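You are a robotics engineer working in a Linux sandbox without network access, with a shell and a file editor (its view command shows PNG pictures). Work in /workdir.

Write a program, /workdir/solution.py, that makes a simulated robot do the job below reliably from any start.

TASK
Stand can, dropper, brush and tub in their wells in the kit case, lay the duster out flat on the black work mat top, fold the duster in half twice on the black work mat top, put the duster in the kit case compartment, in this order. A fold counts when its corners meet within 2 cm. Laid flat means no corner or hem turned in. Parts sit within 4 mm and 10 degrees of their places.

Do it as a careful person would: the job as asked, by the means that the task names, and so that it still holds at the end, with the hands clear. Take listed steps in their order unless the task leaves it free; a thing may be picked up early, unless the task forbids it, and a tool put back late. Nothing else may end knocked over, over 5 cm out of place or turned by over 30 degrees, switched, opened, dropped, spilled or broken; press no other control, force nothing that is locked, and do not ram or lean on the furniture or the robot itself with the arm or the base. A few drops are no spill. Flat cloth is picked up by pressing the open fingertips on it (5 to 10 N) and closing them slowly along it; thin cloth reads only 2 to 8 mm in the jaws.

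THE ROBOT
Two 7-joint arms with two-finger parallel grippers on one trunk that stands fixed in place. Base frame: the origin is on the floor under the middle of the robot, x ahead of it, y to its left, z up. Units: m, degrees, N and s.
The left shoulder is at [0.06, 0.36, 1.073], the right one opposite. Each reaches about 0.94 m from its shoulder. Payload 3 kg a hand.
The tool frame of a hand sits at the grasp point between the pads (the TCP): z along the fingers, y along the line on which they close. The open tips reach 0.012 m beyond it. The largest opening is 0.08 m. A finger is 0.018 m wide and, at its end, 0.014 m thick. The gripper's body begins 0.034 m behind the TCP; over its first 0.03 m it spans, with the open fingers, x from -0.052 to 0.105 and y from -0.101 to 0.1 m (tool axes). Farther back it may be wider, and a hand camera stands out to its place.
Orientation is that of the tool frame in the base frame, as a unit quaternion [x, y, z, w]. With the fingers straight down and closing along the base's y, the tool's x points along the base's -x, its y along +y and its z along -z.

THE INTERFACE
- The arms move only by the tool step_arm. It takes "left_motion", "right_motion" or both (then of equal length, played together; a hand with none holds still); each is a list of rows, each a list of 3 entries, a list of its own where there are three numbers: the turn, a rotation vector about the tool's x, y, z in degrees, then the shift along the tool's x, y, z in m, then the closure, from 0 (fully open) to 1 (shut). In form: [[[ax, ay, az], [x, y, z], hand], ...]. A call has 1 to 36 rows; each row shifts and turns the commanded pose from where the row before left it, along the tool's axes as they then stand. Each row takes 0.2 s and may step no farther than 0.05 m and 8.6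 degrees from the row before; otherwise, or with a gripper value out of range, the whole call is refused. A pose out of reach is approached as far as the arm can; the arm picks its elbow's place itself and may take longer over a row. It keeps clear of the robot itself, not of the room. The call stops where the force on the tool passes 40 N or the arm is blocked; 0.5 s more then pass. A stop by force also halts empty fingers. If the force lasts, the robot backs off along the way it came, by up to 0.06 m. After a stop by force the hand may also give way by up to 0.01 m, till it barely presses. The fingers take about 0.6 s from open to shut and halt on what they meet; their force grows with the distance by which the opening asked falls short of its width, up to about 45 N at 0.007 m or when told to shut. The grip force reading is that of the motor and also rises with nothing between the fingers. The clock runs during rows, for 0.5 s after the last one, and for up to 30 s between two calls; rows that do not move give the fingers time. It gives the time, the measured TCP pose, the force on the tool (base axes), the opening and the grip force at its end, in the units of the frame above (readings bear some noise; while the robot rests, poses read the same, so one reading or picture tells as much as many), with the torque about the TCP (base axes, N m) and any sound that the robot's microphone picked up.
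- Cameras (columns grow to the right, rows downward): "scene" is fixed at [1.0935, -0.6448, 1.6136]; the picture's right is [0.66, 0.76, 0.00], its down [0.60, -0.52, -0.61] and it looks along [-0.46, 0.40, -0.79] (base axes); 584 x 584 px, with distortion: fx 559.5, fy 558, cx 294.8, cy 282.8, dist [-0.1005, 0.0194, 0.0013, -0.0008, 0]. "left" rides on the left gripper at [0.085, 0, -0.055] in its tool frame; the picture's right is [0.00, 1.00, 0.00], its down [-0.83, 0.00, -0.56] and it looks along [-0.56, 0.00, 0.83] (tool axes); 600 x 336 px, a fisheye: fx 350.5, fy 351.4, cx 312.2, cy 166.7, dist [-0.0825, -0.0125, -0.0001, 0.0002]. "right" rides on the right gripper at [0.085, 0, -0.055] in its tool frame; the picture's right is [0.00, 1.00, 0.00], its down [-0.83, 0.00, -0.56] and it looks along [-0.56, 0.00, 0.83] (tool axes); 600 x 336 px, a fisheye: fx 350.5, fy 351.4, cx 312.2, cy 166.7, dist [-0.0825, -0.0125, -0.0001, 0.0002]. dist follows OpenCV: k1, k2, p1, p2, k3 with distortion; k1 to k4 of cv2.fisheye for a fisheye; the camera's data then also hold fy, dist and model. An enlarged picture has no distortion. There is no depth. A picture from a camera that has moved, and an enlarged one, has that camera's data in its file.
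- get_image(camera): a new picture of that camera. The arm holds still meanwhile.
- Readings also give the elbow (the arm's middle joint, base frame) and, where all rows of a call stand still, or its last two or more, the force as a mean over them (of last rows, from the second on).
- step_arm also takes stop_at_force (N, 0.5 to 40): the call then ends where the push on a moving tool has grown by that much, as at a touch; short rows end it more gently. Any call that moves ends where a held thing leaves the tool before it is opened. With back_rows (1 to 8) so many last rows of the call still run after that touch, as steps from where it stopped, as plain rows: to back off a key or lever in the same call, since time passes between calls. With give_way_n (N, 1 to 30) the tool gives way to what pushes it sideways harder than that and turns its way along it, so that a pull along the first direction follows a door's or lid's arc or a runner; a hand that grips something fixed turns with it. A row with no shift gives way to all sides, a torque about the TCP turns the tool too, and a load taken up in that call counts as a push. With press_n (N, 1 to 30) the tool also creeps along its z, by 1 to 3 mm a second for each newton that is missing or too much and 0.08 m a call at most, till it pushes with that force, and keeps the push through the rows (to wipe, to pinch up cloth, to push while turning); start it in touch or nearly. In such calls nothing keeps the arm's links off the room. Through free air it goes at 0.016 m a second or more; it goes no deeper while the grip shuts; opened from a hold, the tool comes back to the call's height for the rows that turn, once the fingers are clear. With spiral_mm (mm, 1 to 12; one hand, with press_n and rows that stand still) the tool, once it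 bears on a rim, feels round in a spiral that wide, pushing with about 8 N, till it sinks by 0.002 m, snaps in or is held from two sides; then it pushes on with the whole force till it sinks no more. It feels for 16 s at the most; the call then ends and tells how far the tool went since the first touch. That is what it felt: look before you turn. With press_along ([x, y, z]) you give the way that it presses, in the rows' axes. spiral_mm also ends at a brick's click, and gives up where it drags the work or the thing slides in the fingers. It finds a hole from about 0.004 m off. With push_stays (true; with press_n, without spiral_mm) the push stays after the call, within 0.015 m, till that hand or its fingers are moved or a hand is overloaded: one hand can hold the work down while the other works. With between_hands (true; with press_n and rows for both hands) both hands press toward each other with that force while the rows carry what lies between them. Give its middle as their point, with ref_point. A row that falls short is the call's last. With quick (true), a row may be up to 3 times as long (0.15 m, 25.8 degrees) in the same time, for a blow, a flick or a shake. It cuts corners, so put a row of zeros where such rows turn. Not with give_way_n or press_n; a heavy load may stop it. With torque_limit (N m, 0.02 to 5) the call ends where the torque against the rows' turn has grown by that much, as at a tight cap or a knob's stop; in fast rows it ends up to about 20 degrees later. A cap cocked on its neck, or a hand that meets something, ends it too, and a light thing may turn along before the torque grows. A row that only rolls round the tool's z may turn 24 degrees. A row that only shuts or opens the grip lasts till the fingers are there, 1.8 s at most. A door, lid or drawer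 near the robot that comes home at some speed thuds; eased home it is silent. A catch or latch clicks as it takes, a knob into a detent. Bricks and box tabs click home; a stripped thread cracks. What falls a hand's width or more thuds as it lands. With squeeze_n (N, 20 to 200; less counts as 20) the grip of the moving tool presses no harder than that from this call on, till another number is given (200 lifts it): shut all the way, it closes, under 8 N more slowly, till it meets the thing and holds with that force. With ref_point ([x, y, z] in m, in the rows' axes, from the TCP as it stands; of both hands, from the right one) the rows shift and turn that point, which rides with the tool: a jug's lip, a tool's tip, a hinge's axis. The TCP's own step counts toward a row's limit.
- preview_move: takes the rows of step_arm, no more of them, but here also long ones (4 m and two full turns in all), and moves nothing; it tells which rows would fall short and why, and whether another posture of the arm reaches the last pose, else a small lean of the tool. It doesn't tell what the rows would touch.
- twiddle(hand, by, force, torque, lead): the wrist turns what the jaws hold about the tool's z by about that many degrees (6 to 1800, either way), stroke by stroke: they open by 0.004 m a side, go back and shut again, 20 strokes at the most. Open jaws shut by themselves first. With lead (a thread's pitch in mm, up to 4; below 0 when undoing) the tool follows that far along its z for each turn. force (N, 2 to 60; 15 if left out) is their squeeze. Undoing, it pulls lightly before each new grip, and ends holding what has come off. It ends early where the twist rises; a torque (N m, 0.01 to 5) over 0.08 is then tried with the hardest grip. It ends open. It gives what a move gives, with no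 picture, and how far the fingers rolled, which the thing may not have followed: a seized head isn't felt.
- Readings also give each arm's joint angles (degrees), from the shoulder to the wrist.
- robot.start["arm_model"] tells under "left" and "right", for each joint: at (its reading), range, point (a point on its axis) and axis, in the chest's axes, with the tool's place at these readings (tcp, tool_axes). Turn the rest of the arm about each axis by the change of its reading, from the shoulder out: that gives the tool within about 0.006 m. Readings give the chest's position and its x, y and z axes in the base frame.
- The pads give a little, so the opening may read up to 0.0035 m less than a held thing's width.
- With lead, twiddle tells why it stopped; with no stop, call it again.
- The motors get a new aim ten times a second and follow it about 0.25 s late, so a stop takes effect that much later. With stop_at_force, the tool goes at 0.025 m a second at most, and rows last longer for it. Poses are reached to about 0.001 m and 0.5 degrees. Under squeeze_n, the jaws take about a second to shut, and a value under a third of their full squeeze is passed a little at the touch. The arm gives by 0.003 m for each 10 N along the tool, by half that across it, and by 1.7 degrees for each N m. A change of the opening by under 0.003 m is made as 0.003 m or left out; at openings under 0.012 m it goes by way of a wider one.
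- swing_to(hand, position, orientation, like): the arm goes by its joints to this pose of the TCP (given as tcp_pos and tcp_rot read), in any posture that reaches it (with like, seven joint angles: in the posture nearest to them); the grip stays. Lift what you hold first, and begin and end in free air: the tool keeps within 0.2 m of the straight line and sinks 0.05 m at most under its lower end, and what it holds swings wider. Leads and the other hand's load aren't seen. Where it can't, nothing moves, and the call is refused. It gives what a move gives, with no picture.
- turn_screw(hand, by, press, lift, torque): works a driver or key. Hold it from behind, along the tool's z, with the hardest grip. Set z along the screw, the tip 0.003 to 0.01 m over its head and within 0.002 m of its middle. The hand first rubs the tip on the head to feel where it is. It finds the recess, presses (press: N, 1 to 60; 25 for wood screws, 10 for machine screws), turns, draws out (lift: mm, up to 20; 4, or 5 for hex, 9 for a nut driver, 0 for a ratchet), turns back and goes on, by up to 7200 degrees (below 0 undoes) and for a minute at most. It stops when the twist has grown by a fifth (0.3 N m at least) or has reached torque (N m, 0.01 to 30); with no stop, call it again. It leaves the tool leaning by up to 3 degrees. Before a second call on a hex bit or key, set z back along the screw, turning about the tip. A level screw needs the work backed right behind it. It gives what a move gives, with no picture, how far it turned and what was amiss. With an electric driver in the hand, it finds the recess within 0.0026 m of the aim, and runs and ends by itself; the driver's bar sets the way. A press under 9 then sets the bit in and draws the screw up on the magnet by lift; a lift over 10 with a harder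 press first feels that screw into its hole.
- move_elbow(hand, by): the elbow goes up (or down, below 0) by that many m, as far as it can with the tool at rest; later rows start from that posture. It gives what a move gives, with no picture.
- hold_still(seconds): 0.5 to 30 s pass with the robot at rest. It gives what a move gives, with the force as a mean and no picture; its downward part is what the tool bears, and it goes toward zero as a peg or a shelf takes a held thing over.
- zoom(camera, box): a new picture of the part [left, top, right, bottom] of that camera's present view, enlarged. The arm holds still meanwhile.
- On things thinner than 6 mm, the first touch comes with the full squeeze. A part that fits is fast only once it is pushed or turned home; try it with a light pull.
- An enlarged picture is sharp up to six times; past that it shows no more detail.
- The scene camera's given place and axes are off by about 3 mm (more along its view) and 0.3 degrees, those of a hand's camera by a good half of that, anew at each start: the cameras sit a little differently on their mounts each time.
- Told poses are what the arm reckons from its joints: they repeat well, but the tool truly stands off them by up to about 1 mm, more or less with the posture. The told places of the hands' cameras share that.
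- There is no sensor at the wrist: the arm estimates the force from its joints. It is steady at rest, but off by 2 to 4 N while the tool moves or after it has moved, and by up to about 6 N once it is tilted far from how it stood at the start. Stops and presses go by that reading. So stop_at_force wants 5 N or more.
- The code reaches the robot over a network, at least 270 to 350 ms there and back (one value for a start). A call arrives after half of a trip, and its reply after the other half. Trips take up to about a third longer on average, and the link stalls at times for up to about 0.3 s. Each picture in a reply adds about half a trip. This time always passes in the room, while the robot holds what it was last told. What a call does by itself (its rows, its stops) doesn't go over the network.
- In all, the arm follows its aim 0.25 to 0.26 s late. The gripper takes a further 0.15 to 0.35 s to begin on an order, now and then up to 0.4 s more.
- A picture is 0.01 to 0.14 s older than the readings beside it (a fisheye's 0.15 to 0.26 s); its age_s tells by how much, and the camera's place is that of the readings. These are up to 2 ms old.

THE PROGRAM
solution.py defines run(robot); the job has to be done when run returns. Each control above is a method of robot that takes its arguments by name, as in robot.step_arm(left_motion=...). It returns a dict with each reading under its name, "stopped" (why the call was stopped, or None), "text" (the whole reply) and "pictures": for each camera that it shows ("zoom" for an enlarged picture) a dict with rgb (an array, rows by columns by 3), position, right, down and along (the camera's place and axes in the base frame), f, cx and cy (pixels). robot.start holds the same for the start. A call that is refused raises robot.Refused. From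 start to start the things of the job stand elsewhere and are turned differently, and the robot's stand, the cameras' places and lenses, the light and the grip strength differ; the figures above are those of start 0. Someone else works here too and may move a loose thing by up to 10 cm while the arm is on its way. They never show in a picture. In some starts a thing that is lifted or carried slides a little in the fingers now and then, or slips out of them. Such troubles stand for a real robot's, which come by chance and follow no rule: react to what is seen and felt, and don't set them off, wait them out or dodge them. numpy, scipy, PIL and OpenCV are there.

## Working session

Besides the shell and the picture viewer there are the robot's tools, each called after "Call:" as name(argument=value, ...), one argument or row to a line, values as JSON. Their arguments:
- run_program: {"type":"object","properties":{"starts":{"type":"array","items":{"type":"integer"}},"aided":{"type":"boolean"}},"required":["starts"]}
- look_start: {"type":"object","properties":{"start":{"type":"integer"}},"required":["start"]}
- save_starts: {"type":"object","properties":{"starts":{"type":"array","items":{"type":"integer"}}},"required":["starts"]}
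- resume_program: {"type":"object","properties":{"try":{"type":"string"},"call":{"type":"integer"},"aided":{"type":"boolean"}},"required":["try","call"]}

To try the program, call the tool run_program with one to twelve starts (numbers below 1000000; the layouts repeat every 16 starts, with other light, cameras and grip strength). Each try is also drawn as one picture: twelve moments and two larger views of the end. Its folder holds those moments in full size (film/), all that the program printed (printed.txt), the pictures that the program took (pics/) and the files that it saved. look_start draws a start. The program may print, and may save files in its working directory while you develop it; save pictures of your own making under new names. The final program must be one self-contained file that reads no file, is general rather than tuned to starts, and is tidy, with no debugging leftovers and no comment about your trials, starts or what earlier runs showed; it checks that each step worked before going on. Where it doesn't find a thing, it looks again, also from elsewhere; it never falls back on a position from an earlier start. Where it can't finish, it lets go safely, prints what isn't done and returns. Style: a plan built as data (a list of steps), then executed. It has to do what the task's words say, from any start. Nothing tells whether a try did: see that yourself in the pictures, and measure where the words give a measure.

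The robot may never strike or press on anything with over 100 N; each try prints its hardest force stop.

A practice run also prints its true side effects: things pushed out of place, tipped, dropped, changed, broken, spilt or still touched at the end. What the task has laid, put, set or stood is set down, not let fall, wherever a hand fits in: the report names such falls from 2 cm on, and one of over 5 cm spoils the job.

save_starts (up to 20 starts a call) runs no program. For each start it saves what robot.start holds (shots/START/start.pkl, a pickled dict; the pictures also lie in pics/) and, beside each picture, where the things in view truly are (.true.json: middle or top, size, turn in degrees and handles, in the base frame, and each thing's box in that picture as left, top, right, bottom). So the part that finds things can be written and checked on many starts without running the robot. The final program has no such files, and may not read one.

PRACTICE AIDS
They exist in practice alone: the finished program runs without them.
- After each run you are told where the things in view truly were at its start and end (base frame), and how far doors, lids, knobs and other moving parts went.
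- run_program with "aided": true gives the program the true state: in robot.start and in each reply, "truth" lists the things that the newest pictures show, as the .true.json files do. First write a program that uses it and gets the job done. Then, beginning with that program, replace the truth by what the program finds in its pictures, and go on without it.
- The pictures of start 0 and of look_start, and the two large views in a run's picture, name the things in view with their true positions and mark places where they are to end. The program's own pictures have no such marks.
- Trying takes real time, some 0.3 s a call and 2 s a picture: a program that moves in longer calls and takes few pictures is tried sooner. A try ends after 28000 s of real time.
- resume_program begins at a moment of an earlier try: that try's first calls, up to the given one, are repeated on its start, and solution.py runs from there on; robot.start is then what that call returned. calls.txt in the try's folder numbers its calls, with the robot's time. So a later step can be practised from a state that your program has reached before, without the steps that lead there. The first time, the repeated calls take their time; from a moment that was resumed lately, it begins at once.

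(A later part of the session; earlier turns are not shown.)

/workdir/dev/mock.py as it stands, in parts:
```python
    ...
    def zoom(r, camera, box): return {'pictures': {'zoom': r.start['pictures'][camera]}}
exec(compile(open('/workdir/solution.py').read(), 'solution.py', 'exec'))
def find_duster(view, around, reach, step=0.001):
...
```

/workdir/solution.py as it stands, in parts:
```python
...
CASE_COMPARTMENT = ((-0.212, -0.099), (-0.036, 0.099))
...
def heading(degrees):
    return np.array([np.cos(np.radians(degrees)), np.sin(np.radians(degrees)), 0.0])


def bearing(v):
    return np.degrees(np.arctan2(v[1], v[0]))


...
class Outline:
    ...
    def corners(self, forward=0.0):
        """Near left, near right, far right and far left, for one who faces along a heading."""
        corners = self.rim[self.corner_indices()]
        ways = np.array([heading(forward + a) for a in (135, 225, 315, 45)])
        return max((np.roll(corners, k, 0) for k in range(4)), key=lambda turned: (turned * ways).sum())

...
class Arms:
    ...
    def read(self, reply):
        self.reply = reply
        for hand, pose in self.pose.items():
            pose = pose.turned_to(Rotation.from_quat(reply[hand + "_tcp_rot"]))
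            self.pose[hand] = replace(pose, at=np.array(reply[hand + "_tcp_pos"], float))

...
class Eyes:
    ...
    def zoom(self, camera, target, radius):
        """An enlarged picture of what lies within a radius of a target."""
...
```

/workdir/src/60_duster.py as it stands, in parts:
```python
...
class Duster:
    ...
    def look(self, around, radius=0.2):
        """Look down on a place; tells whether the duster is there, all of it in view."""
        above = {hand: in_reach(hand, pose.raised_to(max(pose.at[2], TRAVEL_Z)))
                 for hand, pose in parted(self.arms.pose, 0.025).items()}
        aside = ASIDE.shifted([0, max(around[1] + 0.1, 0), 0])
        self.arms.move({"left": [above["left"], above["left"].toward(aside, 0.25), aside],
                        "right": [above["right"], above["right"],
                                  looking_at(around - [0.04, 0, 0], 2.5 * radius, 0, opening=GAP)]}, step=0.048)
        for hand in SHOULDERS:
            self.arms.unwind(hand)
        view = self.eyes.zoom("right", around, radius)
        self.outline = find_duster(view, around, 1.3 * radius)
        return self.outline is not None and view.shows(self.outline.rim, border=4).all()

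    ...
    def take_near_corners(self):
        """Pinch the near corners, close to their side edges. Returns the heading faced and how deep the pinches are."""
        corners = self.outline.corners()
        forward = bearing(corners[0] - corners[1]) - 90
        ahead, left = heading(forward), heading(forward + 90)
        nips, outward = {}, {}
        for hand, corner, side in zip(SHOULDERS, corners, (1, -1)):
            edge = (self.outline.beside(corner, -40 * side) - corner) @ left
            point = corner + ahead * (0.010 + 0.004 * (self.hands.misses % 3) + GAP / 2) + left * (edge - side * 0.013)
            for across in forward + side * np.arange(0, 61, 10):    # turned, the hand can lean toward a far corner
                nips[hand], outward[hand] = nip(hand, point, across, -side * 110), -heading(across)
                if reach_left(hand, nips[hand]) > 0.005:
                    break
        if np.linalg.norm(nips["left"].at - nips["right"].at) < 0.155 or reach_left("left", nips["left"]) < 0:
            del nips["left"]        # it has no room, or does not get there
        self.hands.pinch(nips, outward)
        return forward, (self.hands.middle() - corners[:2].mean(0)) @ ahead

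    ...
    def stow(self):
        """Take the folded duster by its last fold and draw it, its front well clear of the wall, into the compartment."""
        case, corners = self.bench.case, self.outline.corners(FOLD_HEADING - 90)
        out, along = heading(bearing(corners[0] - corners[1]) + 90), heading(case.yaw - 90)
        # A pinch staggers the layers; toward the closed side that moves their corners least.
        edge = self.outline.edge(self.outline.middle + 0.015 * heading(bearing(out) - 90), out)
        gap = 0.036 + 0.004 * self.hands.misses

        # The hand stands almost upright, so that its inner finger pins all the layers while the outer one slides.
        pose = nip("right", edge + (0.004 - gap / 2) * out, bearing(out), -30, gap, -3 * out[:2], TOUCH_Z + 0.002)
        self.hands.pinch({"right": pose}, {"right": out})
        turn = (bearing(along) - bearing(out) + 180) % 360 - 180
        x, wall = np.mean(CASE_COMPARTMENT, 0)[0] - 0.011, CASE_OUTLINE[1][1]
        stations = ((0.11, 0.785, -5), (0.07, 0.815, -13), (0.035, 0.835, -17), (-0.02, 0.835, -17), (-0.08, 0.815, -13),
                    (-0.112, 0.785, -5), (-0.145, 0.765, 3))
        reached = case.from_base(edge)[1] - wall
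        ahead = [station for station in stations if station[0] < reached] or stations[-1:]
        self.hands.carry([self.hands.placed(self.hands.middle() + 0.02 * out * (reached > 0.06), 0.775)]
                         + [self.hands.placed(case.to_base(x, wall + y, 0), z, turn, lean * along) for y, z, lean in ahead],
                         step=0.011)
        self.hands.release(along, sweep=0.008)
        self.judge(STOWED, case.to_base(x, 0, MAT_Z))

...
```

```bash
cd /workdir && python3 - <<'EOF'
def sub(p,a,b):
    s=open(p).read(); assert s.count(a)==1,(p,a); open(p,'w').write(s.replace(a,b))
sub('src/60_duster.py','''        # A pinch staggers the layers; toward the closed side that moves their corners least.
        edge = self.outline.edge(self.outline.middle + 0.015 * heading(bearing(out) - 90), out)
''','''        # A pinch fans the layers out about the point where the folds cross, so it is set a little farther from there.
        edge = self.outline.edge(self.outline.middle + 0.012 * heading(bearing(out) + 90), out)
''')
sub('src/60_duster.py',"np.mean(CASE_COMPARTMENT, 0)[0] - 0.011,","np.mean(CASE_COMPARTMENT, 0)[0] + 0.009,")
EOF
cat src/[0-8]*.py > solution.py; diff solution_104.bak solution.py; awk 'length>125' solution.py | wc -l; python3 - <<'EOF'
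import numpy as np, glob, json
from PIL import Image
g={}; exec(open('/workdir/solution.py').read(),g)
def load(p):
    d=json.load(open(p[:-3]+'json')); d['rgb']=np.array(Image.open(p).convert('RGB')); return g['View'](d)
class B: pass
for s,m,c in ((319,(0.73,-0.145),(0.8,-0.517)),(321,(0.78,-0.145),(0.85,-0.517)),(320,(0.73,-0.195),(0.8,-0.567))):
    Z=sorted(glob.glob(f'/workdir/runs/104_start{s}/pics/*zoom.png'))
    b=B(); b.arms=b.eyes=None; b.case=g['Frame'](np.array(c),0.0); d=g['Duster'](b)
    d.outline=g['find_duster'](load(Z[-3]),np.array([*m,0.742]),0.26); k=d.outline.corners(70)
    def pinch(n,o): d.hands.held=n; print(s,'share',round(d.outline.share,2),'fold edge',k[:2,:2].round(3).tolist(),'nip',n['right'].at.round(3))
    d.hands.pinch=pinch; d.hands.carry=lambda w,step: print('  end',w[-1]['right'].at.round(3),round(w[-1]['right'].yaw),'reach',round(min(g['reach_left']('right',x['right']) for x in w),3))
    d.hands.release=lambda *a,**k:0; d.judge=lambda *a:0; d.stow()
E={316:[[747,-457,745],[739,-446,745],[733,-436,749],[732,-445,750]],318:[[728,-446,746],[720,-440,745],[715,-436,748],[721,-442,746]],321:[[802,-457,745],[781,-447,745],[778,-445,747],[785,-448,747]],323:[[763,-466,745],[755,-455,745],[728,-433,750],[756,-464,746]],328:[[749,-461,747],[742,-450,745],[739,-444,747],[739,-453,749]],308:[[746,-460,745],[736,-454,745],[732,-447,748],[735,-457,748]]}
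print({s:round(max(np.linalg.norm(np.subtract(p,q)) for p in C for q in C),1) for s,C in E.items()})
EOF
```

```text
1642,1643c1642,1643
<         # A pinch staggers the layers; toward the closed side that moves their corners least.
<         edge = self.outline.edge(self.outline.middle + 0.015 * heading(bearing(out) - 90), out)
---
>         # A pinch fans the layers out about the point where the folds cross, so it is set a little farther from there.
>         edge = self.outline.edge(self.outline.middle + 0.012 * heading(bearing(out) + 90), out)
1650c1650
<         x, wall = np.mean(CASE_COMPARTMENT, 0)[0] - 0.011, CASE_OUTLINE[1][1]
---
>         x, wall = np.mean(CASE_COMPARTMENT, 0)[0] + 0.009, CASE_OUTLINE[1][1]
0
319 share 0.26 fold edge [[0.574, -0.206], [0.687, -0.277]] nip [ 0.643 -0.236  0.759]
  end [ 0.685 -0.559  0.765] 0 reach 0.131
321 share 0.25 fold edge [[0.61, -0.201], [0.727, -0.269]] nip [ 0.679 -0.232  0.759]
  end [ 0.735 -0.559  0.765] 0 reach 0.084
320 share 0.25 fold edge [[0.58, -0.263], [0.698, -0.325]] nip [ 0.652 -0.288  0.759]
  end [ 0.685 -0.609  0.765] 0 reach 0.115
{316: np.float64(25.6), 318: np.float64(16.5), 321: np.float64(26.9), 323: np.float64(48.4), 328: np.float64(19.7), 308: np.float64(19.3)}
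```

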